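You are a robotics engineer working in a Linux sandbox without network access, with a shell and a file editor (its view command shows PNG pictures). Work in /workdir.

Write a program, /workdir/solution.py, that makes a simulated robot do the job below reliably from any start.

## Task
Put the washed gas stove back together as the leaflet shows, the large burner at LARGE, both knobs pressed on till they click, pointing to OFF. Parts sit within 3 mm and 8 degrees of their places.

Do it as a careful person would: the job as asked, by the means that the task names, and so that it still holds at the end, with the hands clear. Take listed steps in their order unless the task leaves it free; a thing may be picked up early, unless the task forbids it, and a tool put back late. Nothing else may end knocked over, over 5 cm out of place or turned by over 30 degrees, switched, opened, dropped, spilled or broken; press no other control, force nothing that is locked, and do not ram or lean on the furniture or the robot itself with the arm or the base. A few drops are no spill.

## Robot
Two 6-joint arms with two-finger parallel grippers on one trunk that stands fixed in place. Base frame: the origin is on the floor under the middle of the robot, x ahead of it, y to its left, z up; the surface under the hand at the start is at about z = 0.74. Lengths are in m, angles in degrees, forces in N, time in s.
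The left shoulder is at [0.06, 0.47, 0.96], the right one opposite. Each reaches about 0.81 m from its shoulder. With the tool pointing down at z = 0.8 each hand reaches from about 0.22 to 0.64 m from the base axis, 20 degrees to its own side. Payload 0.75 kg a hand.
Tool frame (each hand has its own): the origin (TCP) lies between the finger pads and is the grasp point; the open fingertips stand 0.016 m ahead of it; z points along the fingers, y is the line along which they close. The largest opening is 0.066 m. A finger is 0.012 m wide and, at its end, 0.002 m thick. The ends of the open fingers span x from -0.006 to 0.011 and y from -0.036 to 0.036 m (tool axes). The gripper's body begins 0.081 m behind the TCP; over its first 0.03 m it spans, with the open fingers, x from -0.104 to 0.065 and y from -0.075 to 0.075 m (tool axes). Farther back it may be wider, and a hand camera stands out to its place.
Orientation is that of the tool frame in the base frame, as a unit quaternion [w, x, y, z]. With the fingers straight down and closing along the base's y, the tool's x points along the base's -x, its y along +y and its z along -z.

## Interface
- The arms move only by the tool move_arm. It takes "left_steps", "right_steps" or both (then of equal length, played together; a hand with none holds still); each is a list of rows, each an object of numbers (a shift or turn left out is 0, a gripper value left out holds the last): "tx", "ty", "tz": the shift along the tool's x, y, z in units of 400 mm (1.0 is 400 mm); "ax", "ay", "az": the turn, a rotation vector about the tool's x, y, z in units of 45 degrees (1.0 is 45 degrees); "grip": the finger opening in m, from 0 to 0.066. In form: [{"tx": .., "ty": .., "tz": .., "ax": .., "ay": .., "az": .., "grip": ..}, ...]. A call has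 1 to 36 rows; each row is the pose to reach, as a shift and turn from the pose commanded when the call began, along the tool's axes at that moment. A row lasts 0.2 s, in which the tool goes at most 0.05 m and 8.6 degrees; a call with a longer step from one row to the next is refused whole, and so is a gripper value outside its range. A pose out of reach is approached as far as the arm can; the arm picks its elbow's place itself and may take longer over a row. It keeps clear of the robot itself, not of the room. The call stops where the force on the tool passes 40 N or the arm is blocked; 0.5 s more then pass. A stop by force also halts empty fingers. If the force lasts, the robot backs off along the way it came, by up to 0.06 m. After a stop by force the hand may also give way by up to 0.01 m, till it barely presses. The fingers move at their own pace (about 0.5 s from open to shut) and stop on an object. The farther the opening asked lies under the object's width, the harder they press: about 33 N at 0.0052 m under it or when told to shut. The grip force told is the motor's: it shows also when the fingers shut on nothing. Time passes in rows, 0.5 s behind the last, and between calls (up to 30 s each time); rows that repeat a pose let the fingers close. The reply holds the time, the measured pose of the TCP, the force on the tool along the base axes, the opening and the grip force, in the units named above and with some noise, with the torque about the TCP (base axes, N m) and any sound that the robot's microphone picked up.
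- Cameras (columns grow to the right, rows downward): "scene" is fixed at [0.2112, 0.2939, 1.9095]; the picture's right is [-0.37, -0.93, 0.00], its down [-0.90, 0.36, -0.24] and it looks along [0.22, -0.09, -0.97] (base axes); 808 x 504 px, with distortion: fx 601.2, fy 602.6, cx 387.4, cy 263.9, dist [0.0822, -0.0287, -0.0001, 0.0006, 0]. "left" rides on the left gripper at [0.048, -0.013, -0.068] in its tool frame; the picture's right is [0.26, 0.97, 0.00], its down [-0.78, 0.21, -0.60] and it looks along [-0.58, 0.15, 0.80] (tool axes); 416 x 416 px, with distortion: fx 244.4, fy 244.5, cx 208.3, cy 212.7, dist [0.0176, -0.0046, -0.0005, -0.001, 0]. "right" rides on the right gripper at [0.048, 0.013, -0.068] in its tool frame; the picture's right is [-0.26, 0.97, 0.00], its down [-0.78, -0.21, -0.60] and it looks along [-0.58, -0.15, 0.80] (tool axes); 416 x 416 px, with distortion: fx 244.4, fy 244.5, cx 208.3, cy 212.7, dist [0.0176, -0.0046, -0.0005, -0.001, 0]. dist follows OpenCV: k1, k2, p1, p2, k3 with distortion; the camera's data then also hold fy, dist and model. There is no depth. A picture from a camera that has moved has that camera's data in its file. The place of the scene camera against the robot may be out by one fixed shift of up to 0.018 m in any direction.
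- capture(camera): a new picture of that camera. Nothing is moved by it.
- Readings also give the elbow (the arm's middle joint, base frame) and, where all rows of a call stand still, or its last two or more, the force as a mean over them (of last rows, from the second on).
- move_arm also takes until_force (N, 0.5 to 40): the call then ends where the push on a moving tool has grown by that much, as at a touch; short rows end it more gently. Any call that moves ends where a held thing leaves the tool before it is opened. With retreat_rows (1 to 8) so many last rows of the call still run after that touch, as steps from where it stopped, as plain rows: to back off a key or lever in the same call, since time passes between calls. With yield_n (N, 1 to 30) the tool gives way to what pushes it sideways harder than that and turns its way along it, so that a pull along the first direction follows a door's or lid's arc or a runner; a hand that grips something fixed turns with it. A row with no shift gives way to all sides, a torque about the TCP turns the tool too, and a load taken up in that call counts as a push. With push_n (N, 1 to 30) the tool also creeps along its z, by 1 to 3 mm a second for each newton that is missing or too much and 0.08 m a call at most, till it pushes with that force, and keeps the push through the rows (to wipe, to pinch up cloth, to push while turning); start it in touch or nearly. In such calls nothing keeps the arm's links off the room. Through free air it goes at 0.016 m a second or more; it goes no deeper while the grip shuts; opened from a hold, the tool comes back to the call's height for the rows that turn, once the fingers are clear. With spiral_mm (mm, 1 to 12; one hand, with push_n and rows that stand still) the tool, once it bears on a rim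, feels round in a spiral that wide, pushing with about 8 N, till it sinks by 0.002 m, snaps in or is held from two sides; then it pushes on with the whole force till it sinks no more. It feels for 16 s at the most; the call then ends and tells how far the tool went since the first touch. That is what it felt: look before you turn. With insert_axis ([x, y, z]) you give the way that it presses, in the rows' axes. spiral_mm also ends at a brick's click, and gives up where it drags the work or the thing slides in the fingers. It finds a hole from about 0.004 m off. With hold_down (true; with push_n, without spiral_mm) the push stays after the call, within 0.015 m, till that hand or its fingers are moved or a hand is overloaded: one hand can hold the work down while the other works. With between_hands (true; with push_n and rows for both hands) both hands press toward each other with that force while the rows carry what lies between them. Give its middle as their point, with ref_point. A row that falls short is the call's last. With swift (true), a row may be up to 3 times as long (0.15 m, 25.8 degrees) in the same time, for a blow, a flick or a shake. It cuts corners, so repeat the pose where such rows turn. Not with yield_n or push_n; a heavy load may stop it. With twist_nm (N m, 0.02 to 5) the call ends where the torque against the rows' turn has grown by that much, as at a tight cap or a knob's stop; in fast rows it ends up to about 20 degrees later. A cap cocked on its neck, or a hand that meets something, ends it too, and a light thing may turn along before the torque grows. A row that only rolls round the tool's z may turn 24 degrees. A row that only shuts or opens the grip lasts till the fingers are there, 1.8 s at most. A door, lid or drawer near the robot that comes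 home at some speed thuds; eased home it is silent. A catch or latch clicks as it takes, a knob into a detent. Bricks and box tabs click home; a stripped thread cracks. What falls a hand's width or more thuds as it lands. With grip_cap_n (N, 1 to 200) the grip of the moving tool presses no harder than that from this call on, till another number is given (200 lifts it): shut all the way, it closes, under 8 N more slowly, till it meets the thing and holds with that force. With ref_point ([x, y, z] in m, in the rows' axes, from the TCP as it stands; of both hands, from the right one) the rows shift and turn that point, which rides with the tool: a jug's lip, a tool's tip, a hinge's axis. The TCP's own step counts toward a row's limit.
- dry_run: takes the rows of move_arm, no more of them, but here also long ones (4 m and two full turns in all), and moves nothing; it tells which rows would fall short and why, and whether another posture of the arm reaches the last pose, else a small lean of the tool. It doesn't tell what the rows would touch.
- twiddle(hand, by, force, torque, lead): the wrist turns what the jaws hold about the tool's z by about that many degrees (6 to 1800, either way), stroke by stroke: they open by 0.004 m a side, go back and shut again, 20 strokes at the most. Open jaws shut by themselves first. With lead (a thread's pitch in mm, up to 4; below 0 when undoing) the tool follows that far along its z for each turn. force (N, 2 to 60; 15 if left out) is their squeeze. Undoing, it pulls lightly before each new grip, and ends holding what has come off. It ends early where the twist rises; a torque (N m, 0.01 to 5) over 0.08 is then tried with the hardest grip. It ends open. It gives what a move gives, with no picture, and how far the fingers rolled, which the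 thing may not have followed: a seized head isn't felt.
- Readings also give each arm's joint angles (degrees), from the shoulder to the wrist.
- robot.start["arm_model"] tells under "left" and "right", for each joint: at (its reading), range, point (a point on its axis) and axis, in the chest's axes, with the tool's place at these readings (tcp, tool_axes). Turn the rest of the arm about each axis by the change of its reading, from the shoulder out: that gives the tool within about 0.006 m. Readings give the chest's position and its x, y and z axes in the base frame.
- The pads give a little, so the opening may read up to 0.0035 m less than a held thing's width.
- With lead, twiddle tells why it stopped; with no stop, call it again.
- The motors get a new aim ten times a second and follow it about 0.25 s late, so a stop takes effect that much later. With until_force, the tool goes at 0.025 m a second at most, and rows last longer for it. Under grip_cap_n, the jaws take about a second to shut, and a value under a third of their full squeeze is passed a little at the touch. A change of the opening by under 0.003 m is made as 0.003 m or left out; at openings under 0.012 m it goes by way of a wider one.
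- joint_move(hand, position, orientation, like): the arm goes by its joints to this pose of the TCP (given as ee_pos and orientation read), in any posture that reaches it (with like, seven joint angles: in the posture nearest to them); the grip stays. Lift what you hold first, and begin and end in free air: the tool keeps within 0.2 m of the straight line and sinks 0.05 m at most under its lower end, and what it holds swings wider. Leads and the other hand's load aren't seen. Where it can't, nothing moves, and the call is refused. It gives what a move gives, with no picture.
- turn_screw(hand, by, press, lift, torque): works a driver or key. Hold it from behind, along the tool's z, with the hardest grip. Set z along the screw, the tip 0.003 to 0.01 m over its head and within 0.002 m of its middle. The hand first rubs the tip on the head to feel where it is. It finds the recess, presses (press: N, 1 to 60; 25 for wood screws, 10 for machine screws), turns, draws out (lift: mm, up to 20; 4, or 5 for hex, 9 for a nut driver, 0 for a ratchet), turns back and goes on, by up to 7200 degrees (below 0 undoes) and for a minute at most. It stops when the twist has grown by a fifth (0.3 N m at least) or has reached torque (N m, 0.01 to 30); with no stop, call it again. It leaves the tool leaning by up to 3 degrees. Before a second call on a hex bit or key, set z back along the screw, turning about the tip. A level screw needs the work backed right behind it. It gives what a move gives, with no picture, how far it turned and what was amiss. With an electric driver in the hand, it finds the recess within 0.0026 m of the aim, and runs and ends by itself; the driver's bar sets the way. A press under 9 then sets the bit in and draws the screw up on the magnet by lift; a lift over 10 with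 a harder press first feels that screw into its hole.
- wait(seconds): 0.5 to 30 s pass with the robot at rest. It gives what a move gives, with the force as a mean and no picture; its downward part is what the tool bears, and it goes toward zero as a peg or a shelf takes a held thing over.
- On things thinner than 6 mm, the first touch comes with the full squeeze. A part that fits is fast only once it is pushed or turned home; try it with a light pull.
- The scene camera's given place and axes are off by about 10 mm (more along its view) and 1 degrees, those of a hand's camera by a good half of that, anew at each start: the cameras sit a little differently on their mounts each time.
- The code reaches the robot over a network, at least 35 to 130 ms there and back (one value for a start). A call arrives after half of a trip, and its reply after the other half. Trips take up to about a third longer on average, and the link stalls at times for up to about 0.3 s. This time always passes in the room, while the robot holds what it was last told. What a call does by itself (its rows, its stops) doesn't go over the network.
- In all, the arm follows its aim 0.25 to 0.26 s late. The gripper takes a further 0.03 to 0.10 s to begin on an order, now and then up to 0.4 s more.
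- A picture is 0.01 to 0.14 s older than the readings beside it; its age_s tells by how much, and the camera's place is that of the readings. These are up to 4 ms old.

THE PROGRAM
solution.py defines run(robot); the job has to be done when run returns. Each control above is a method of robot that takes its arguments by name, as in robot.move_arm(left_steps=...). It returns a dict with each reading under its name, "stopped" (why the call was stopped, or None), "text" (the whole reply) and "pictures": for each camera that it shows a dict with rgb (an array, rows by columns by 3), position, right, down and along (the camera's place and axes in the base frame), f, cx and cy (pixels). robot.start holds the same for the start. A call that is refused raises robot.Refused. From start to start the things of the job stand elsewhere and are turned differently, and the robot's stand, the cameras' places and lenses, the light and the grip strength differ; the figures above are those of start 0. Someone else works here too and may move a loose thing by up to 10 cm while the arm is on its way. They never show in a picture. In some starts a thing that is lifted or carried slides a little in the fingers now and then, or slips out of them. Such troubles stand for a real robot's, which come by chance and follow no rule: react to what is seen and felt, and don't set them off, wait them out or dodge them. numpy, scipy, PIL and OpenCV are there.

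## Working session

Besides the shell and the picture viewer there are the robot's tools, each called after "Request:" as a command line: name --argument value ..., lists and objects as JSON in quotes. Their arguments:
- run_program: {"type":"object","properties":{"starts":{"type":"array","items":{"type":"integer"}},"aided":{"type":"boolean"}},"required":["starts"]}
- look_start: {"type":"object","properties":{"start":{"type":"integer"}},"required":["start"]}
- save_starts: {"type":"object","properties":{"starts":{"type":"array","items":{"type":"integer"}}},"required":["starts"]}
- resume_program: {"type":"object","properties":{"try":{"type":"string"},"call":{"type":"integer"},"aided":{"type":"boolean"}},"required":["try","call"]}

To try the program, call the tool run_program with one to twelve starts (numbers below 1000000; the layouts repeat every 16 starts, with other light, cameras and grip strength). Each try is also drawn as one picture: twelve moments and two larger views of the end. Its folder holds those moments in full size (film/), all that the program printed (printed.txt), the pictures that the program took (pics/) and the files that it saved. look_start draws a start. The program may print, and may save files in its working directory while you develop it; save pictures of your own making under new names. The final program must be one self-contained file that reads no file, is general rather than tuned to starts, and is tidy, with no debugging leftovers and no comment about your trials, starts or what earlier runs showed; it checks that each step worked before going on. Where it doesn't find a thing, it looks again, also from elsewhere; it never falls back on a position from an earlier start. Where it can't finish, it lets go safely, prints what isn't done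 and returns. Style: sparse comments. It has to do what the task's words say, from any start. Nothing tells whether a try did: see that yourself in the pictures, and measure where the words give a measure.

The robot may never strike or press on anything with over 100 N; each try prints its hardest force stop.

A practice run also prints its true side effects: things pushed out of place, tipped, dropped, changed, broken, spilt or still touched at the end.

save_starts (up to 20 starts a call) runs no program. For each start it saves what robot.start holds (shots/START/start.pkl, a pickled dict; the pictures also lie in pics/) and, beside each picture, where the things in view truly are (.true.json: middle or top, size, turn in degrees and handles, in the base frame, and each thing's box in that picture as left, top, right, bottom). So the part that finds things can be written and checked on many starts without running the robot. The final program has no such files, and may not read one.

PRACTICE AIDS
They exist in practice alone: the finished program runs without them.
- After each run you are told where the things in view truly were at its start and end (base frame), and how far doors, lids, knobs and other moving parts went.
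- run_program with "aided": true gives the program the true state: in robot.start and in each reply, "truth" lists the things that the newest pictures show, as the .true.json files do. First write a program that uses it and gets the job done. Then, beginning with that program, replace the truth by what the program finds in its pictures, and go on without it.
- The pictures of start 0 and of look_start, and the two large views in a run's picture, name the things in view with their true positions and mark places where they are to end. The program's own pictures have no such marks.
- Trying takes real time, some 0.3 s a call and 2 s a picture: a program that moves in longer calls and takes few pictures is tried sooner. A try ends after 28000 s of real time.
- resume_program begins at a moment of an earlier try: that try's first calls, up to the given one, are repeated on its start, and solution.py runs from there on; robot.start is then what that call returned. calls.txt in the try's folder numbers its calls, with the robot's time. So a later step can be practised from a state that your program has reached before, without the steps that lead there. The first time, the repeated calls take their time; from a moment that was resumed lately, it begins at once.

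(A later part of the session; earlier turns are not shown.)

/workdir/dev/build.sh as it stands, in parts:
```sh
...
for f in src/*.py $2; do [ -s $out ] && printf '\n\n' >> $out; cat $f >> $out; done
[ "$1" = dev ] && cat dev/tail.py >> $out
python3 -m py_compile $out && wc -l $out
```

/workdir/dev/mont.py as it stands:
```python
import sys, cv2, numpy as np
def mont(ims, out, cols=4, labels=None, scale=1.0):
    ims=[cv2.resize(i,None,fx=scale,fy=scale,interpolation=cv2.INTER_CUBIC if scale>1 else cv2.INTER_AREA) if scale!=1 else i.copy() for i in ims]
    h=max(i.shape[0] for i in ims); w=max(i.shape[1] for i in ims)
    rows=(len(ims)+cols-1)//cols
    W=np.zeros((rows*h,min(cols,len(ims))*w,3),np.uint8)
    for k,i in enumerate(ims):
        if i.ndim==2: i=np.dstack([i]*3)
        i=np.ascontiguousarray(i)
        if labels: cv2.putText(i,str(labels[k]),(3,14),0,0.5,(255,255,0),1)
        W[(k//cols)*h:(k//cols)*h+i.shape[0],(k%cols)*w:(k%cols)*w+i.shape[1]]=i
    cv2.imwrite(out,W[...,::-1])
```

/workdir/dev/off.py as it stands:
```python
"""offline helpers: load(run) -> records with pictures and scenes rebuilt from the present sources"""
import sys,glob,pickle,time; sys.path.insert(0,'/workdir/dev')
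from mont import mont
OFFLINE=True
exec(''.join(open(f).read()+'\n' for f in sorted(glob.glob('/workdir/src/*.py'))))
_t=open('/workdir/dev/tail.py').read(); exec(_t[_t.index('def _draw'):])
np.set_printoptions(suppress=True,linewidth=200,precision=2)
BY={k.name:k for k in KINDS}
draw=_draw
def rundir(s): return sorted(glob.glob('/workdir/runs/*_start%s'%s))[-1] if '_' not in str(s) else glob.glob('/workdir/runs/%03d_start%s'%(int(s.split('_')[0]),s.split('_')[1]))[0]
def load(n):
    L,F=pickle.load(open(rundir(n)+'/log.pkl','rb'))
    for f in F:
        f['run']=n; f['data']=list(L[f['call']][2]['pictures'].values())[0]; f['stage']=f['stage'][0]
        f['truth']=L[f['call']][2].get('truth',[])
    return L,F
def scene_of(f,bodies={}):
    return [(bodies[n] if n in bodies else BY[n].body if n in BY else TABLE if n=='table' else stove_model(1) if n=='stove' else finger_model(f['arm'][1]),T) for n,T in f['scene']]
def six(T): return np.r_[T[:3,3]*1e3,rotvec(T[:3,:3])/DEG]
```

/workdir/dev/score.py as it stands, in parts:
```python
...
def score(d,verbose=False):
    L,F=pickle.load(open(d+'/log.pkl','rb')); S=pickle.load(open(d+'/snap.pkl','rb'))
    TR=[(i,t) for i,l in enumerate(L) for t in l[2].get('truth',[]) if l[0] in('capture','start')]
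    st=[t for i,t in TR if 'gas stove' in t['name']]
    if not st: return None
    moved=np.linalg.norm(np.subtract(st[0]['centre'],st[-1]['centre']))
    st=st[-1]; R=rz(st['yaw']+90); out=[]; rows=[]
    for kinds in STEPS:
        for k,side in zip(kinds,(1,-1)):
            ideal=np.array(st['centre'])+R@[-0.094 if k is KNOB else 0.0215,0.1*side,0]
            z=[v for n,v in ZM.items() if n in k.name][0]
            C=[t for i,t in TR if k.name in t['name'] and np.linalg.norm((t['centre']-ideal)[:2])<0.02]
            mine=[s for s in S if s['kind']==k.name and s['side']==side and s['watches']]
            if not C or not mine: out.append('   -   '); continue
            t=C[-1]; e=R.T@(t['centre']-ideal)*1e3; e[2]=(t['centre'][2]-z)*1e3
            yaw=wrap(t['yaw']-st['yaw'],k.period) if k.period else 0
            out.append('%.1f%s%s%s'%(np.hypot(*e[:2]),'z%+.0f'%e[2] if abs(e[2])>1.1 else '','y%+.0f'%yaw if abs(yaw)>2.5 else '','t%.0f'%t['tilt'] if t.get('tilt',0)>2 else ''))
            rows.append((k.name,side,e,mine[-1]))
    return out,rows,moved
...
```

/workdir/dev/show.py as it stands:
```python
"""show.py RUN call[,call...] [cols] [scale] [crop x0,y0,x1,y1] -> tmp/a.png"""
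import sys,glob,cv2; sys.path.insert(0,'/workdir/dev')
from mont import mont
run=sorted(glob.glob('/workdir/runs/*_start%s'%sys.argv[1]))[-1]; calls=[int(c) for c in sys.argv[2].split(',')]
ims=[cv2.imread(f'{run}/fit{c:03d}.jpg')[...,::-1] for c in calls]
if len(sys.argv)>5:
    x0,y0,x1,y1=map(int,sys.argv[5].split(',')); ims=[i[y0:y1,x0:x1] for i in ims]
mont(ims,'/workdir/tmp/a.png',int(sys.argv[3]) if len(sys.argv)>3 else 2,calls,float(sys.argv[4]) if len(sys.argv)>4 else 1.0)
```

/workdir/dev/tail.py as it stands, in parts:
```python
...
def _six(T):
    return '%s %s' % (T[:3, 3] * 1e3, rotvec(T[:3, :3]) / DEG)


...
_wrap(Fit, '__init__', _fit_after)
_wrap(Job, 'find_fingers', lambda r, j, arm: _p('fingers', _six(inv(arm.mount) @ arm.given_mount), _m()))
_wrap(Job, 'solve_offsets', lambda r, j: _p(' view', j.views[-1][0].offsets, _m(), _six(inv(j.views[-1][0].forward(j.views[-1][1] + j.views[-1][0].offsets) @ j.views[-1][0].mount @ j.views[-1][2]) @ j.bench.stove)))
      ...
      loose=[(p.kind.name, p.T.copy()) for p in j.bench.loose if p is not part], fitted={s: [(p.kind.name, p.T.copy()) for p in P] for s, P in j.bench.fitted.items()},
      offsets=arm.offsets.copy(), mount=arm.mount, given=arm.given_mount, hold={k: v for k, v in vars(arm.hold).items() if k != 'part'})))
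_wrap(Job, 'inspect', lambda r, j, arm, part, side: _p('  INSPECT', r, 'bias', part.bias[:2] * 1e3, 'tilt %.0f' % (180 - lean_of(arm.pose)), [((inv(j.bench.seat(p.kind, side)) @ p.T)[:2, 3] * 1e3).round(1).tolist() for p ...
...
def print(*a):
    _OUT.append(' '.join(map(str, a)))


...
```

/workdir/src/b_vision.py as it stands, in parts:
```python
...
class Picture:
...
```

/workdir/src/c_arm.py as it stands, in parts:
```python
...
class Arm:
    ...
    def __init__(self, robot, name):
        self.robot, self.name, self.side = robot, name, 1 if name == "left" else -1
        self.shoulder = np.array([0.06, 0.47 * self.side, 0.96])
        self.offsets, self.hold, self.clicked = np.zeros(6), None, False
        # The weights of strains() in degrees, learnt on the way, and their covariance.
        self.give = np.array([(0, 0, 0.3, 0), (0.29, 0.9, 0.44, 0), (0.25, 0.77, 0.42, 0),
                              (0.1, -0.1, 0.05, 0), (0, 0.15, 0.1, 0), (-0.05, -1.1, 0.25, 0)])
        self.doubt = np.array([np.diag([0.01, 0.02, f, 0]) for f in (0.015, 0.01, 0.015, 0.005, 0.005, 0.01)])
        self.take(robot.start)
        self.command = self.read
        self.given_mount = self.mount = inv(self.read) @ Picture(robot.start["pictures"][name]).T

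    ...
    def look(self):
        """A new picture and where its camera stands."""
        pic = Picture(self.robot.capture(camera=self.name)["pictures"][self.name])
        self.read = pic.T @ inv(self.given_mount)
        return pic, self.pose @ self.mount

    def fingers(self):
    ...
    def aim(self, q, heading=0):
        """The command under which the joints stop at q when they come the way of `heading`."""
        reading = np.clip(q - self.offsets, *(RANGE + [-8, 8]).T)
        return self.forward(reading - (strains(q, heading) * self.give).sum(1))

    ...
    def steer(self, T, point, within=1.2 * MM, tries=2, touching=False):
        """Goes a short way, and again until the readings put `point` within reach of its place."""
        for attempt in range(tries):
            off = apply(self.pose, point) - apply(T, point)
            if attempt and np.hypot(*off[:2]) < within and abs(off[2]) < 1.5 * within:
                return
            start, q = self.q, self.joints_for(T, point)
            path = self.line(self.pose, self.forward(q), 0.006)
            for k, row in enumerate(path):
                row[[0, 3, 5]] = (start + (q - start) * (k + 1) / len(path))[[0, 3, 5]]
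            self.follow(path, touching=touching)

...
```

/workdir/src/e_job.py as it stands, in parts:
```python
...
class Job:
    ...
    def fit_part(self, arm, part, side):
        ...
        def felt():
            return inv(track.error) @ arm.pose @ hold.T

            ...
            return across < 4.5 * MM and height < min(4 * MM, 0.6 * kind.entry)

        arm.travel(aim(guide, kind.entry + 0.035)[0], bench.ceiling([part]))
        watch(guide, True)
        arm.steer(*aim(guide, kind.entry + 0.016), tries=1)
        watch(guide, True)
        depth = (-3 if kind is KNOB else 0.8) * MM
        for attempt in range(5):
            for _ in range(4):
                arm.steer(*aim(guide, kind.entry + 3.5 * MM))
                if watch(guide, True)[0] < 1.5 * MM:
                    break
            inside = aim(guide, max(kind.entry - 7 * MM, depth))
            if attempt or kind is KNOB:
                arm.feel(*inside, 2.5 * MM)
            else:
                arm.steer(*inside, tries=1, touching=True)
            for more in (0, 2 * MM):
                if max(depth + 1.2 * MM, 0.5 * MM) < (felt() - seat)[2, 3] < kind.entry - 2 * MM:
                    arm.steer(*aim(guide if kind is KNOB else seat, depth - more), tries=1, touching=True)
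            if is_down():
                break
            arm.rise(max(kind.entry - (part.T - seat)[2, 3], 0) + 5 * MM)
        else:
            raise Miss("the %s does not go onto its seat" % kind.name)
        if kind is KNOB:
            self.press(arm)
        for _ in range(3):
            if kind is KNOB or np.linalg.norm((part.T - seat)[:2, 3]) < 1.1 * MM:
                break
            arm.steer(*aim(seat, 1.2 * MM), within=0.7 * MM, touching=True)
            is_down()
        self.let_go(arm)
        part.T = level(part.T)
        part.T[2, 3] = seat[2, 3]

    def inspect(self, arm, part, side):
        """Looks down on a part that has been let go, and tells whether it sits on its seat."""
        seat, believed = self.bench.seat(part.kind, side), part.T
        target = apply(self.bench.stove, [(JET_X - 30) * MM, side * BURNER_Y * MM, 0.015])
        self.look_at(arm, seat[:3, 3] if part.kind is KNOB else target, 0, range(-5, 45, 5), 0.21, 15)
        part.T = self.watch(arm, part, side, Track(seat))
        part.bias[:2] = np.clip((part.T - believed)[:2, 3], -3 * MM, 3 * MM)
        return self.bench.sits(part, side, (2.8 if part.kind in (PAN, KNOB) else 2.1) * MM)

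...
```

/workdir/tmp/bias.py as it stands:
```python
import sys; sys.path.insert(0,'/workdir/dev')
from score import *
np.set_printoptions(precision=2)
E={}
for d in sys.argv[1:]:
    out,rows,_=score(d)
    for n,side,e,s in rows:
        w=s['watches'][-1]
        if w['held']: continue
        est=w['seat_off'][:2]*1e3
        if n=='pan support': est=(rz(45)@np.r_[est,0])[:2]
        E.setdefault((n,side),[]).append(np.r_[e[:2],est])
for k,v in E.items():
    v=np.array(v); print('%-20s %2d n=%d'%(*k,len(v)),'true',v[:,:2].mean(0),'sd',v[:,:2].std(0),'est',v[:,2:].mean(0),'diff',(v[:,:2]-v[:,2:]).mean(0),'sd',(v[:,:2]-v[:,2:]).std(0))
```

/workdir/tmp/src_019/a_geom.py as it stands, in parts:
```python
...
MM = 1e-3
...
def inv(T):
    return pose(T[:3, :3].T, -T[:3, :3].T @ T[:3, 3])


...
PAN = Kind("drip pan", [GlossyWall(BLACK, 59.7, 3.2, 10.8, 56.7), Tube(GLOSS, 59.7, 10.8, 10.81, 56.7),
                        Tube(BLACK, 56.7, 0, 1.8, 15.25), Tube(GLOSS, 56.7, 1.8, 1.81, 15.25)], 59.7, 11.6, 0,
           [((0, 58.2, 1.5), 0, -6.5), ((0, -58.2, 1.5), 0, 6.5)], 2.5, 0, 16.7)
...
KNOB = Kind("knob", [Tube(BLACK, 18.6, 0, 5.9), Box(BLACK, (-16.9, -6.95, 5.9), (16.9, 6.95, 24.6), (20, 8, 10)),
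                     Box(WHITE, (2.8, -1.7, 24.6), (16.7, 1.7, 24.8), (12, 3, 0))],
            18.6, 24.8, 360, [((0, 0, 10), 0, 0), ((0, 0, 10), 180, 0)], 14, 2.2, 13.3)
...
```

```bash
cd /workdir && python3 - <<'EOF'
def sub(path, old, new, count=1):
    s=open(path).read()
    assert old in s, (path, old[:60])
    open(path,'w').write(s.replace(old,new,count))
A='src/c_arm.py'
sub(A,'''        self.given_mount = self.mount = inv''','''        self.mount = inv''')
sub(A,'''        pic = Picture(self.robot.capture(camera=self.name)["pictures"][self.name])
        self.read = pic.T @ inv(self.given_mount)
        return pic, self.pose @ self.mount
''','''        return Picture(self.robot.capture(camera=self.name)["pictures"][self.name]), self.pose @ self.mount
''')
J='src/e_job.py'
sub(J,'''            for more in (0, 2 * MM):
                if max(depth + 1.2 * MM, 0.5 * MM) < (felt() - seat)[2, 3] < kind.entry - 2 * MM:
''','''            for more in (0, 2 * MM, 4 * MM):
                if max(depth + 1.4 * MM, 0.5 * MM) < (felt() - seat)[2, 3] < max(kind.entry - 2 * MM, 7.5 * MM):
''')
sub(J,'''        for _ in range(3):
            if kind is KNOB or np.linalg.norm((part.T - seat)[:2, 3]) < 1.1 * MM:
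                break
            arm.steer(*aim(seat, 1.2 * MM), within=0.7 * MM, touching=True)
''','''        for _ in range(4):
            if kind is KNOB or np.linalg.norm((part.T - seat)[:2, 3]) < 1.0 * MM:
                break
            arm.steer(*aim(seat, 1.2 * MM), within=0.6 * MM, tries=3, touching=True)
''')
sub(A,'''abs(off[2]) < 1.5 * within:''','''abs(off[2]) < max(1.5 * within, 1.4 * MM):''')
sub(J,'''(2.8 if part.kind in (PAN, KNOB) else 2.1) * MM)''','''{PAN: 3, KNOB: 4}.get(part.kind, 2.1) * MM)''')
T='dev/tail.py'
sub(T,"_six(inv(arm.mount) @ arm.given_mount)","_six(arm.mount)")
sub(T," given=arm.given_mount,","")
sub('dev/score.py',"[-0.094 if k is KNOB else 0.0215,0.1*side,0]","[-0.0933 if k is KNOB else 0.022,0.1*side,0]")
EOF
dev/build.sh dev; python3 dev/slips.py runs/020_* | cut -c1-200; grep -h "  hold\|watch" runs/020_*/trace.txt | python3 -c "
import sys,re,numpy as np
X=[]
for l in sys.stdin:
    m=re.findall(r'\[([^\]]*)\]',l)
    x=np.array((m[0] if 'hold' in l else m[-1]).split(),float)
    if np.abs(x[:3]).max()>3 or np.abs(x[3:]).max()>6.5: print(l[:60].strip(),x)
" | head -30
```

```text
1589 solution.py
020_start125 78 large burner base left t 5.7 after grip moved [-3.  1. 86.] at [0.42 0.01 0.86] w 0.0 None -> ([0.414, 0.006, 0.761], [0.056, 0.056, 0.03])
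020_start125 277 small flame ring left t 3.9 after grip moved [-1. -1. 73.] at [ 0.43 -0.02  0.84] w 0.0 None -> ([0.429, -0.028, 0.752], [0.04, 0.04, 0.013])
020_start125 296 small flame ring left t 5.2 after grip moved [-0.  1. 76.] at [ 0.43 -0.02  0.84] w 0.0 None -> ([0.434, -0.021, 0.752], [0.04, 0.04, 0.013])
020_start125 399 pan support left t 3.9 after grip moved [-5.  1. 57.] at [0.64 0.54 0.87] w 0.0 None -> ([0.67, 0.563, 0.776], [0.138, 0.138, 0.061])
020_start130 412 pan support left t 4.2 after grip moved [-1.  3. 84.] at [ 0.36 -0.04  0.9 ] w 0.0 None -> ([0.362, -0.051, 0.776], [0.138, 0.138, 0.061])
020_start131 367 small burner cap left t 6.0 after grip moved [ 3. -1. 92.] at [0.54 0.53 0.86] w 0.0 None -> ([0.55, 0.534, 0.754], [0.044, 0.044, 0.016])
80   watch [-2.4 -0.  54.9] lean 1.6  err [ 2.2 -0.1 -0.6] [-0.6  0.3 -3.2  1.9  0.  -2.8]
82   watch [ 0.3 -1.  27.5] lean 0.2  err [ 2.5 -0.1 -0.3] [-0.6  0.3 -3.2  1.9  0.1 -2.9]
156   watch [0.8 0.8 2.7] lean 6.9  err [ 2.1 -0.6  1.2] [-0 [-0.3  0.1 -1.   0.3  7.7  0. ]
```

Request:
run_program --starts '[144,145,147,149,151,152,153,155,156,159]' --aided true

```text
start 144: the program ran to its end; ended at 971 s after 413 calls; force stops 0; side effects: none; picture: runs/021_start144/film.png
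truly, at the start (base frame, m): table-top gas stove middle [0.597, 0.169, 0.782], turned -91.0 degrees; drip pan middle [0.454, 0.502, 0.752], turned -171.0 degrees; large burner base middle [0.338, -0.151, 0.761], turned 139.0 degrees; large flame ring middle [0.418, 0.113, 0.752], turned -135.0 degrees; large burner cap middle [0.361, 0.377, 0.754], turned -91.0 degrees; pan support middle [0.678, 0.507, 0.776], turned 49.0 degrees; drip pan middle [0.452, -0.129, 0.752], turned -91.0 degrees; small burner base middle [0.387, 0.282, 0.761], turned -146.0 degrees; small flame ring middle [0.305, 0.069, 0.752], turned -24.0 degrees; small burner cap middle [0.32, 0.169, 0.754], turned -177.0 degrees; pan support middle [0.646, -0.194, 0.776], turned -59.0 degrees; stove knob middle [0.315, 0.313, 0.758], turned -15.0 degrees; stove knob middle [0.372, -0.004, 0.758], turned -165.0 degrees; blue work board middle [0.622, 0.168, 0.743], turned -91.0 degrees
truly, at the end (base frame, m): table-top gas stove middle [0.597, 0.169, 0.782], turned -91.0 degrees; drip pan middle [0.62, 0.269, 0.807], turned -112.0 degrees; large burner base middle [0.62, 0.268, 0.819], turned -142.0 degrees; large flame ring middle [0.62, 0.268, 0.834], turned -157.0 degrees; large burner cap middle [0.62, 0.268, 0.842], turned 18.0 degrees; pan support middle [0.619, 0.269, 0.831], turned -1.0 degrees; drip pan middle [0.617, 0.069, 0.807], turned -51.0 degrees; small burner base middle [0.617, 0.069, 0.819], turned 122.0 degrees; small flame ring middle [0.617, 0.069, 0.834], turned 75.0 degrees; small burner cap middle [0.616, 0.069, 0.842], turned -67.0 degrees; pan support middle [0.617, 0.069, 0.831], turned -1.0 degrees; stove knob middle [0.505, 0.27, 0.817], turned -91.0 degrees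; stove knob middle [0.502, 0.07, 0.817], turned -91.0 degrees; tomato carton middle [0.39, 0.711, 0.759], turned -4.0 degrees
cpu 284 s, pictures 140

start 145: the simulator could not run this start; take another

start 147: the program ran to its end; ended at 1266 s after 505 calls; force stops 0; side effects: none; picture: runs/021_start147/film.png
truly, at the start (base frame, m): table-top gas stove middle [0.668, 0.147, 0.782], turned -89.0 degrees; drip pan middle [0.524, 0.445, 0.752], turned -89.0 degrees; large burner base middle [0.409, -0.158, 0.761], turned 97.0 degrees; large flame ring middle [0.396, 0.22, 0.752], turned -166.0 degrees; large burner cap middle [0.409, 0.387, 0.754], turned -134.0 degrees; pan support middle [0.697, 0.535, 0.776], turned -105.0 degrees; drip pan middle [0.53, -0.243, 0.752], turned -173.0 degrees; small burner base middle [0.388, 0.047, 0.761], turned -149.0 degrees; small flame ring middle [0.4, 0.134, 0.752], turned 18.0 degrees; small burner cap middle [0.462, -0.048, 0.754], turned -99.0 degrees; pan support middle [0.734, -0.224, 0.776], turned -39.0 degrees; stove knob middle [0.389, 0.301, 0.758], turned -96.0 degrees; stove knob middle [0.478, 0.082, 0.758], turned -102.0 degrees
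truly, at the end (base frame, m): table-top gas stove middle [0.668, 0.147, 0.782], turned -89.0 degrees; drip pan middle [0.69, 0.247, 0.807], turned -37.0 degrees; large burner base middle [0.688, 0.247, 0.819], turned 109.0 degrees; large flame ring middle [0.688, 0.247, 0.834], turned 115.0 degrees; large burner cap middle [0.687, 0.247, 0.842], turned -178.0 degrees; pan support middle [0.687, 0.247, 0.831], turned -179.0 degrees; drip pan middle [0.692, 0.047, 0.807], turned 171.0 degrees; small burner base middle [0.691, 0.047, 0.819], turned 173.0 degrees; small flame ring middle [0.691, 0.048, 0.834], turned 100.0 degrees; small burner cap middle [0.691, 0.048, 0.842], turned -77.0 degrees; pan support middle [0.691, 0.047, 0.831], turned 0.0 degrees; stove knob middle [0.573, 0.246, 0.817], turned -91.0 degrees; stove knob middle [0.576, 0.046, 0.817], turned -88.0 degrees; tomato carton middle [0.44, 0.711, 0.759], turned -4.0 degrees
truly, parts that move: brown carton right bottom flap turns from 90 (shut) to 0 (open) degrees: -0 at the start, -0 to -0 on the way, -0 at the end
262   MISS sight the large burner cap is not where it was m 0.00/143
Trying again: the large burner cap is not where it was
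Trying again: the fingers did not get round the knob
cpu 315 s, pictures 164

start 149: the program ran to its end; ended at 1084 s after 429 calls; force stops 0; side effects: none; picture: runs/021_start149/film.png
truly, at the start (base frame, m): table-top gas stove middle [0.559, 0.126, 0.782], turned -91.0 degrees; drip pan middle [0.424, 0.429, 0.752], turned -91.0 degrees; large burner base middle [0.503, -0.185, 0.761], turned -119.0 degrees; large flame ring middle [0.388, 0.225, 0.752], turned -110.0 degrees; large burner cap middle [0.323, 0.336, 0.754], turned -91.0 degrees; pan support middle [0.618, 0.517, 0.776], turned -34.0 degrees; drip pan middle [0.336, -0.223, 0.752], turned 161.0 degrees; small burner base middle [0.304, 0.415, 0.761], turned 8.0 degrees; small flame ring middle [0.306, 0.111, 0.752], turned 115.0 degrees; small burner cap middle [0.379, 0.07, 0.754], turned -160.0 degrees; pan support middle [0.646, -0.235, 0.776], turned 59.0 degrees; stove knob middle [0.298, 0.224, 0.758], turned -5.0 degrees; stove knob middle [0.308, -0.013, 0.758], turned 63.0 degrees; blue work board middle [0.583, 0.126, 0.743], turned -91.0 degrees
truly, at the end (base frame, m): table-top gas stove middle [0.559, 0.126, 0.782], turned -91.0 degrees; drip pan middle [0.583, 0.226, 0.807], turned -42.0 degrees; large burner base middle [0.583, 0.225, 0.819], turned -39.0 degrees; large flame ring middle [0.583, 0.226, 0.834], turned -141.0 degrees; large burner cap middle [0.582, 0.226, 0.842], turned 28.0 degrees; pan support middle [0.584, 0.226, 0.831], turned -90.0 degrees; drip pan middle [0.579, 0.025, 0.807], turned -90.0 degrees; small burner base middle [0.579, 0.026, 0.819], turned 87.0 degrees; small flame ring middle [0.578, 0.027, 0.834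], turned -171.0 degrees; small burner cap middle [0.578, 0.027, 0.842], turned 149.0 degrees; pan support middle [0.578, 0.026, 0.831], turned 89.0 degrees; stove knob middle [0.467, 0.228, 0.817], turned -91.0 degrees; stove knob middle [0.464, 0.028, 0.817], turned -91.0 degrees; tomato carton middle [0.34, 0.661, 0.759], turned -4.0 degrees; brown carton right bottom flap middle [0.325, 0.952, 0.745], turned to -0.0 degrees (shut 90.0, open 0.0); brown carton back bottom flap middle [0.321, 0.988, 0.752], turned to 0.0 degrees (shut 90.0, open 0.0)
truly, parts that move: brown carton right bottom flap turns from 90 (shut) to 0 (open) degrees: -0 at the start, -0 to -0 on the way, -0 at the end; brown carton back bottom flap turns from 90 (shut) to 0 (open) degrees: 0 at the start, 0 to 0 on the way, 0 at the end
cpu 302 s, pictures 140

start 151: the program ran to its end; ended at 1057 s after 431 calls; force stops 0; side effects: none; picture: runs/021_start151/film.png
truly, at the start (base frame, m): table-top gas stove middle [0.56, 0.158, 0.782], turned -91.0 degrees; drip pan middle [0.417, 0.522, 0.752], turned 179.0 degrees; large burner base middle [0.284, 0.003, 0.761], turned -4.0 degrees; large flame ring middle [0.32, 0.29, 0.752], turned -96.0 degrees; large burner cap middle [0.296, 0.404, 0.754], turned -124.0 degrees; pan support middle [0.668, 0.503, 0.776], turned 122.0 degrees; drip pan middle [0.343, -0.192, 0.752], turned 79.0 degrees; small burner base middle [0.38, 0.391, 0.761], turned 178.0 degrees; small flame ring middle [0.368, 0.111, 0.752], turned 28.0 degrees; small burner cap middle [0.27, -0.064, 0.754], turned -96.0 degrees; pan support middle [0.557, -0.211, 0.776], turned -41.0 degrees; stove knob middle [0.3, 0.211, 0.758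], turned 132.0 degrees; stove knob middle [0.271, 0.116, 0.758], turned -153.0 degrees; blue work board middle [0.585, 0.158, 0.743], turned -91.0 degrees
truly, at the end (base frame, m): table-top gas stove middle [0.56, 0.158, 0.782], turned -91.0 degrees; drip pan middle [0.584, 0.258, 0.807], turned -131.0 degrees; large burner base middle [0.583, 0.258, 0.819], turned 85.0 degrees; large flame ring middle [0.583, 0.258, 0.834], turned 33.0 degrees; large burner cap middle [0.583, 0.259, 0.842], turned -5.0 degrees; pan support middle [0.584, 0.258, 0.831], turned 89.0 degrees; drip pan middle [0.58, 0.059, 0.807], turned 90.0 degrees; small burner base middle [0.581, 0.059, 0.819], turned -123.0 degrees; small flame ring middle [0.58, 0.059, 0.834], turned -28.0 degrees; small burner cap middle [0.581, 0.059, 0.842], turned -17.0 degrees; pan support middle [0.581, 0.06, 0.831], turned -91.0 degrees; stove knob middle [0.468, 0.26, 0.817], turned -91.0 degrees; stove knob middle [0.465, 0.06, 0.817], turned -92.0 degrees; tomato carton middle [0.34, 0.711, 0.759], turned -4.0 degrees; brown carton right bottom flap middle [0.325, 1.002, 0.745], turned to -0.0 degrees (shut 90.0, open 0.0)
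truly, parts that move: brown carton right bottom flap turns from 90 (shut) to 0 (open) degrees: -0 at the start, -0 to -0 on the way, -0 at the end
cpu 290 s, pictures 145

start 152: the program ran to its end; ended at 979 s after 385 calls; force stops 0; side effects: none; picture: runs/021_start152/film.png
truly, at the start (base frame, m): table-top gas stove middle [0.565, 0.134, 0.782], turned -90.0 degrees; drip pan middle [0.389, 0.474, 0.752], turned -126.0 degrees; large burner base middle [0.39, 0.227, 0.761], turned 99.0 degrees; large flame ring middle [0.309, 0.211, 0.752], turned -91.0 degrees; large burner cap middle [0.326, 0.339, 0.754], turned -90.0 degrees; pan support middle [0.597, 0.493, 0.776], turned 139.0 degrees; drip pan middle [0.388, -0.213, 0.752], turned 126.0 degrees; small burner base middle [0.394, -0.001, 0.761], turned -30.0 degrees; small flame ring middle [0.386, 0.1, 0.752], turned 93.0 degrees; small burner cap middle [0.287, 0.118, 0.754], turned 134.0 degrees; pan support middle [0.619, -0.233, 0.776], turned 117.0 degrees; stove knob middle [0.297, 0.272, 0.758], turned -88.0 degrees; stove knob middle [0.312, -0.027, 0.758], turned -126.0 degrees; blue work board middle [0.59, 0.134, 0.743], turned -90.0 degrees
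truly, at the end (base frame, m): table-top gas stove middle [0.565, 0.134, 0.782], turned -90.0 degrees; drip pan middle [0.587, 0.234, 0.807], turned 113.0 degrees; large burner base middle [0.587, 0.234, 0.819], turned 69.0 degrees; large flame ring middle [0.587, 0.234, 0.834], turned -171.0 degrees; large burner cap middle [0.587, 0.234, 0.842], turned 30.0 degrees; pan support middle [0.588, 0.234, 0.831], turned 90.0 degrees; drip pan middle [0.587, 0.034, 0.807], turned -134.0 degrees; small burner base middle [0.587, 0.035, 0.819], turned -59.0 degrees; small flame ring middle [0.586, 0.035, 0.834], turned 42.0 degrees; small burner cap middle [0.586, 0.036, 0.842], turned -126.0 degrees; pan support middle [0.585, 0.033, 0.831], turned 179.0 degrees; stove knob middle [0.472, 0.234, 0.817], turned -90.0 degrees; stove knob middle [0.472, 0.034, 0.817], turned -91.0 degrees; tomato carton middle [0.34, 0.711, 0.759], turned -4.0 degrees
cpu 290 s, pictures 132

start 153: the program ran to its end; ended at 1176 s after 430 calls; force stops 0; side effects: none; picture: runs/021_start153/film.png
truly, at the start (base frame, m): table-top gas stove middle [0.567, 0.026, 0.782], turned -90.0 degrees; drip pan middle [0.365, 0.372, 0.752], turned -86.0 degrees; large burner base middle [0.394, -0.048, 0.761], turned -37.0 degrees; large flame ring middle [0.298, -0.012, 0.752], turned 1.0 degrees; large burner cap middle [0.289, 0.251, 0.754], turned 69.0 degrees; pan support middle [0.62, 0.394, 0.776], turned -81.0 degrees; drip pan middle [0.409, -0.3, 0.752], turned -13.0 degrees; small burner base middle [0.389, 0.19, 0.761], turned -90.0 degrees; small flame ring middle [0.284, 0.061, 0.752], turned -7.0 degrees; small burner cap middle [0.289, -0.257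, 0.754], turned -24.0 degrees; pan support middle [0.647, -0.3, 0.776], turned 119.0 degrees; stove knob middle [0.345, 0.052, 0.758], turned 11.0 degrees; stove knob middle [0.322, -0.123, 0.758], turned 170.0 degrees; blue work board middle [0.592, 0.026, 0.743], turned -90.0 degrees
truly, at the end (base frame, m): table-top gas stove middle [0.567, 0.026, 0.782], turned -90.0 degrees; drip pan middle [0.589, 0.127, 0.807], turned 134.0 degrees; large burner base middle [0.589, 0.126, 0.819], turned -48.0 degrees; large flame ring middle [0.588, 0.126, 0.834], turned 71.0 degrees; large burner cap middle [0.587, 0.127, 0.842], turned -173.0 degrees; pan support middle [0.588, 0.127, 0.831], turned -90.0 degrees; drip pan middle [0.59, -0.074, 0.807], turned -103.0 degrees; small burner base middle [0.59, -0.074, 0.819], turned 140.0 degrees; small flame ring middle [0.589, -0.074, 0.834], turned -118.0 degrees; small burner cap middle [0.59, -0.074, 0.842], turned -131.0 degrees; pan support middle [0.59, -0.075, 0.831], turned 180.0 degrees; stove knob middle [0.473, 0.126, 0.817], turned -90.0 degrees; stove knob middle [0.474, -0.074, 0.817], turned -89.0 degrees; tomato carton middle [0.34, 0.611, 0.759], turned -4.0 degrees; brown carton right bottom flap middle [0.325, 0.902, 0.745], turned to -0.0 degrees (shut 90.0, open 0.0); brown carton back bottom flap middle [0.321, 0.938, 0.752], turned to 0.0 degrees (shut 90.0, open 0.0)
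truly, parts that move: brown carton right bottom flap turns from 90 (shut) to 0 (open) degrees: -0 at the start, -0 to -0 on the way, -0 at the end; brown carton back bottom flap turns from 90 (shut) to 0 (open) degrees: 0 at the start, 0 to 0 on the way, 0 at the end
Trying again: the right arm was stopped: stopped in row 6 (right hand): the held thing left the tool; the commanded pose is now the measured one
cpu 308 s, pictures 140

start 155: the simulator could not run this start; take another

start 156: the program ran to its end; ended at 1049 s after 419 calls; force stops 0; side effects: none; picture: runs/021_start156/film.png
truly, at the start (base frame, m): table-top gas stove middle [0.595, 0.23, 0.782], turned -90.0 degrees; drip pan middle [0.41, 0.611, 0.752], turned 35.0 degrees; large burner base middle [0.417, 0.066, 0.761], turned -90.0 degrees; large flame ring middle [0.354, 0.238, 0.752], turned 90.0 degrees; large burner cap middle [0.341, 0.464, 0.754], turned -68.0 degrees; pan support middle [0.683, 0.559, 0.776], turned 86.0 degrees; drip pan middle [0.419, -0.147, 0.752], turned 115.0 degrees; small burner base middle [0.419, 0.396, 0.761], turned -90.0 degrees; small flame ring middle [0.386, 0.306, 0.752], turned 49.0 degrees; small burner cap middle [0.363, -0.022, 0.754], turned 37.0 degrees; pan support middle [0.629, -0.144, 0.776], turned -21.0 degrees; stove knob middle [0.324, 0.347, 0.758], turned 1.0 degrees; stove knob middle [0.327, 0.144, 0.758], turned 77.0 degrees; blue work board middle [0.62, 0.23, 0.743], turned -90.0 degrees
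truly, at the end (base frame, m): table-top gas stove middle [0.595, 0.23, 0.782], turned -90.0 degrees; drip pan middle [0.618, 0.33, 0.807], turned 73.0 degrees; large burner base middle [0.618, 0.329, 0.819], turned -91.0 degrees; large flame ring middle [0.618, 0.329, 0.834], turned 19.0 degrees; large burner cap middle [0.617, 0.329, 0.842], turned 162.0 degrees; pan support middle [0.618, 0.33, 0.831], turned 0.0 degrees; drip pan middle [0.617, 0.131, 0.807], turned 114.0 degrees; small burner base middle [0.616, 0.13, 0.819], turned -151.0 degrees; small flame ring middle [0.616, 0.13, 0.834], turned -45.0 degrees; small burner cap middle [0.615, 0.13, 0.842], turned 47.0 degrees; pan support middle [0.616, 0.13, 0.831], turned 0.0 degrees; stove knob middle [0.503, 0.331, 0.817], turned -91.0 degrees; stove knob middle [0.501, 0.131, 0.817], turned -91.0 degrees; tomato carton middle [0.39, 0.811, 0.759], turned -4.0 degrees
truly, parts that move: brown carton right wall turns from 90 (shut) to 0 (open) degrees: 2 at the start, 2 to 2 on the way, 2 at the end
177   MISS sight the small flame ring is not where it was m 0.00/154
Trying again: the small flame ring is not where it was
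cpu 303 s, pictures 143

start 159: the program ran to its end; ended at 950 s after 379 calls; force stops 0; side effects: none; picture: runs/021_start159/film.png
truly, at the start (base frame, m): table-top gas stove middle [0.588, 0.23, 0.782], turned -91.0 degrees; drip pan middle [0.457, 0.614, 0.752], turned -177.0 degrees; large burner base middle [0.395, 0.031, 0.761], turned -108.0 degrees; large flame ring middle [0.411, 0.287, 0.752], turned -91.0 degrees; large burner cap middle [0.42, 0.469, 0.754], turned -166.0 degrees; pan support middle [0.66, 0.608, 0.776], turned -104.0 degrees; drip pan middle [0.401, -0.122, 0.752], turned 133.0 degrees; small burner base middle [0.425, 0.222, 0.761], turned -104.0 degrees; small flame ring middle [0.31, 0.088, 0.752], turned -44.0 degrees; small burner cap middle [0.306, 0.01, 0.754], turned 126.0 degrees; pan support middle [0.698, -0.102, 0.776], turned 138.0 degrees; stove knob middle [0.342, 0.318, 0.758], turned 146.0 degrees; stove knob middle [0.354, 0.213, 0.758], turned -89.0 degrees; blue work board middle [0.612, 0.23, 0.743], turned -91.0 degrees
truly, at the end (base frame, m): table-top gas stove middle [0.588, 0.23, 0.782], turned -91.0 degrees; drip pan middle [0.611, 0.33, 0.807], turned -157.0 degrees; large burner base middle [0.611, 0.33, 0.819], turned -99.0 degrees; large flame ring middle [0.61, 0.33, 0.834], turned -112.0 degrees; large burner cap middle [0.61, 0.33, 0.842], turned -87.0 degrees; pan support middle [0.61, 0.33, 0.831], turned -180.0 degrees; drip pan middle [0.609, 0.13, 0.807], turned 173.0 degrees; small burner base middle [0.609, 0.13, 0.819], turned -155.0 degrees; small flame ring middle [0.608, 0.131, 0.834], turned 45.0 degrees; small burner cap middle [0.608, 0.131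, 0.842], turned -154.0 degrees; pan support middle [0.609, 0.13, 0.831], turned -91.0 degrees; stove knob middle [0.495, 0.331, 0.817], turned -91.0 degrees; stove knob middle [0.494, 0.131, 0.817], turned -91.0 degrees; tomato carton middle [0.39, 0.811, 0.759], turned -4.0 degrees
truly, parts that move: brown carton right wall turns from 90 (shut) to 0 (open) degrees: 2 at the start, 2 to 2 on the way, 2 at the end
cpu 292 s, pictures 133
```

```bash
cd /workdir; ls -d runs/021_*; du -sh runs; df -h . | tail -1; free -g | head -2; python3 dev/score.py $(ls -d runs/021_* | grep -v "145\|155"); grep -h "INSPECT" runs/021_*/trace.txt | awk '{print $3}' | sort | uniq -c; python3 tmp/bias.py $(ls -d runs/021_* | grep -v "145\|155"); grep -B14 -A3 "did not get round" runs/021_start147/trace.txt | cut -c1-150
```

```text
runs/021_start144
runs/021_start145
runs/021_start147
runs/021_start149
runs/021_start151
runs/021_start152
runs/021_start153
runs/021_start155
runs/021_start156
runs/021_start159
3.2G	runs
/dev/vda        252G  4.8G   77G   6% /
               total        used        free      shared  buff/cache   available
Mem:               3           0           3           0           0           3
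021_start144 0.8 0.4 1.0 0.4 1.0 0.4 1.0 1.3 1.8 0.4 0.8 0.6 | stove moved 0 retries 0 slips 0 cpu 284 s, pictures 140
021_start147 1.8 0.5 0.4 0.8 0.4 1.0 1.3 1.0 1.3 0.8 0.6 0.8 | stove moved 0 retries 2 slips 0 cpu 315 s, pictures 164
021_start149 0.5 0.7 0.7 0.4 0.5 1.9 0.8 1.9 1.3 1.3 0.6 0.4 | stove moved 0 retries 0 slips 0 cpu 302 s, pictures 140
021_start151 0.5 1.4 0.8 1.6 0.8 1.4 1.6 1.6 0.5 2.5 0.6 0.4 | stove moved 0 retries 0 slips 0 cpu 290 s, pictures 145
021_start152 0.0 0.0 0.0 1.0 0.0 1.4 0.0 2.2 1.0 2.2 0.3 0.3 | stove moved 0 retries 0 slips 0 cpu 290 s, pictures 132
021_start153 1.0 1.0 0.0 1.0 1.0 0.0 2.2 1.0 1.4 1.4 0.7 0.3 | stove moved 0 retries 1 slips 1 cpu 308 s, pictures 140
021_start156 1.0 1.0 1.4 1.0 1.4 1.0 1.0 2.0 1.0 1.0 1.6 1.2 | stove moved 0 retries 1 slips 0 cpu 303 s, pictures 143
021_start159 0.8 0.8 0.8 0.8 1.8 1.4 1.8 1.4 1.8 0.8 1.6 1.2 | stove moved 0 retries 0 slips 0 cpu 292 s, pictures 133
     96 True
drip pan              1 n=8 true [0.22 0.27] sd [0.78 0.39] est [ 0.81 -0.  ] diff [-0.59  0.28] sd [0.57 0.34]
drip pan             -1 n=8 true [0.15 0.26] sd [0.45 0.63] est [ 0.78 -0.04] diff [-0.63  0.3 ] sd [0.5  0.81]
large burner base     1 n=8 true [-0.15 -0.23] sd [0.57 0.47] est [ 0.5  -0.11] diff [-0.66 -0.11] sd [0.65 0.52]
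small burner base    -1 n=8 true [0.03 0.39] sd [0.69 0.53] est [ 0.75 -0.35] diff [-0.73  0.74] sd [0.98 0.6 ]
large flame ring      1 n=8 true [-0.4 -0.1] sd [0.79 0.48] est [ 0.05 -0.19] diff [-0.45  0.09] sd [0.76 0.76]
small flame ring     -1 n=8 true [-0.6   0.76] sd [0.43 0.56] est [0.4  0.35] diff [-1.   0.4] sd [0.24 0.98]
large burner cap      1 n=8 true [-0.91  0.15] sd [0.68 0.75] est [ 0.26 -0.16] diff [-1.16  0.31] sd [0.6 0.6]
small burner cap     -1 n=8 true [-0.6   0.88] sd [0.96 0.69] est [0.62 0.11] diff [-1.22  0.77] sd [0.51 0.73]
pan support           1 n=8 true [-0.28  0.28] sd [1.21 0.37] est [0.13 0.09] diff [-0.41  0.19] sd [0.76 0.61]
pan support          -1 n=8 true [-0.35  0.14] sd [1.02 1.  ] est [-0.15 -0.02] diff [-0.2   0.16] sd [0.54 0.51]
knob                  1 n=8 true [-0.24  0.14] sd [0.76 0.54] est [ 1.55 -0.14] diff [-1.79  0.28] sd [0.83 0.68]
knob                 -1 n=8 true [0.07 0.13] sd [0.49 0.54] est [ 1.36 -0.41] diff [-1.29  0.54] sd [0.48 0.8 ]
429   push [ 0.  0. -8.] [ 8.2 -3.3  9.5] False
430   push [  3.3  -1.3 -11. ] [ 4.1 -1.3 13.8] False
431   push [  4.9  -1.8 -14. ] [ 2.2 -1.7 16.6] False
432    !! None ['heard: snap']
432   push [  5.8  -2.5 -17. ] [ 2.6 -1.6 17. ] True
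438   CHECK [ 1.4 -0.1  0. ] lean 0.0 yaw -1.2 err [-0.2 -0.4 -0.5] [ 0.2 -0.  -0.1] m 0.83/80 0.85/127 F [-0.9, 1.2, 0.2] 
438   INSPECT True bias [0.3 0. ] tilt 5 [[1.0, -0.8], [-0.3, 0.2], [-0.5, 0.2], [-0.3, -0.1], [-0.9, 0.4]]
438 PICK knob left tilt 35 t=1105
440   sight [ 0.   0.  -0.4] z -0.5 pad [ 2.1  1.4 82.4] m 0.94/120
443   sight [0.  0.  0.3] z 0.2 pad [-0.4  0.5 40.2] m 0.80/150
447   sight [0.  0.  0.2] z 0.1 pad [-0.  -0.2 19.8] m 0.71/141
451   sight [0.  0.  0.2] z 0.1 pad [ 0.2 -0.4 21.2] m 0.72/141
455   sight [0.  0.  0.1] z 0.1 pad [ 2.1 -2.1 22.4] m 0.67/142
459   sight [0.  0.  0.3] z 0.2 pad [ 0.3  0.8 21.7] m 0.70/142
Trying again: the fingers did not get round the knob
466 survey [('knob', 477, 85)]
466 PICK knob left tilt 35 t=1164
469   sight [ 0.   0.  -0.5] z -0.5 pad [ 1.9  2.4 81.4] m 0.90/115
```

```bash
cd /workdir && grep "CHECK" runs/021_start152/trace.txt | cut -c1-150; python3 dev/show.py 152 $(grep CHECK runs/021_start152/trace.txt | awk 'NR==8||NR==12{printf "%s%s",s,$1;s=","}') 2 0.95
```

```text
 61   CHECK [ 0.2 -0.8 -0.2] lean 0.3  err [ 0.2 -0.6 -0.7] [-0.   0.1  0.1] m 0.22/410 0.60/218 F [-0.5, -0.1, -1.2] 
 89   CHECK [ 0.5  0.9 -0.1] lean 0.2  err [ 0.7 -1.   0. ] [-0.1  0.  -0.1] m 0.30/386 0.56/296 F [-1.2, -1.3, -0.7] 
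115   CHECK [ 0.3 -0.3  0.2] lean 0.4  err [ 0.4 -0.3 -0.3] [0.  0.1 0. ] m 0.75/97 0.69/183 0.27/332 F [-1.2, 0.3, -1.0] 
161   CHECK [ 1.9 -0.1  0.1] lean 0.3  err [ 1.5 -1.2  0.4] [-0.  -0.1  0. ] m 0.71/88 0.57/150 0.25/368 F [-0.5, 1.2, -0.3] 
186   CHECK [-0.2 -0.3 -0.1] lean 0.7  err [ 0.9 -0.3 -0. ] [-0.  -0.1  0.1] m 0.63/83 0.67/189 0.27/276 0.55/68 F [1.6, -0.7, -0.6] 
211   CHECK [ 0.3 -0.3 -0. ] lean 0.2  err [ 1.4 -0.7  0.2] [-0.1 -0.1  0.2] m 0.48/66 0.54/151 0.26/323 0.44/79 F [-2.6, 1.3, -1.0] 
235   CHECK [ 0.7 -0.3 -0. ] lean 0.1  err [ 0.6 -0.1 -0.2] [-0.  -0.   0.1] m 0.45/69 0.68/174 0.24/261 0.50/44 0.71/33 F [-0.7, 1.4, -0.5] 
262   CHECK [0.7 0.4 0. ] lean 0.2  err [ 1.7 -0.1  0.2] [-0.1 -0.   0.3] m 0.40/52 0.57/147 0.23/289 0.40/53 0.61/26 F [-1.4, 1.5, -0.9] 
289   CHECK [ 0.6 -0.9 -0. ] lean 0.1 yaw 0.3 err [ 0.2  0.2 -0. ] [ 0.   0.1 -0. ] m 0.65/306 0.72/169 0.25/101 0.47/36 0.73/28 0.41/54 F [-1.4, 0.8,
317   CHECK [-0.9  0.2 -0.4] lean 0.1 yaw -1.0 err [-0.8  0.3  0.3] [-0.1  0.1  0.4] m 0.63/348 0.47/223 0.22/232 0.55/36 0.60/17 0.52/36 F [2.3, 3.9,
350   CHECK [ 1.7 -0.2  0. ] lean 0.1 yaw 0.1 err [-0.7 -0.6 -0.5] [ 0.  -0.   0.1] m 0.47/84 0.73/106 F [-0.8, 0.8, 0.4] 
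382   CHECK [ 1.8 -0.5  0. ] lean 0.1 yaw -0.3 err [ 0.6 -0.5  0.5] [-0.   0.   0.1] m 0.49/83 0.85/110 F [0.7, -0.9, 0.1] 
```

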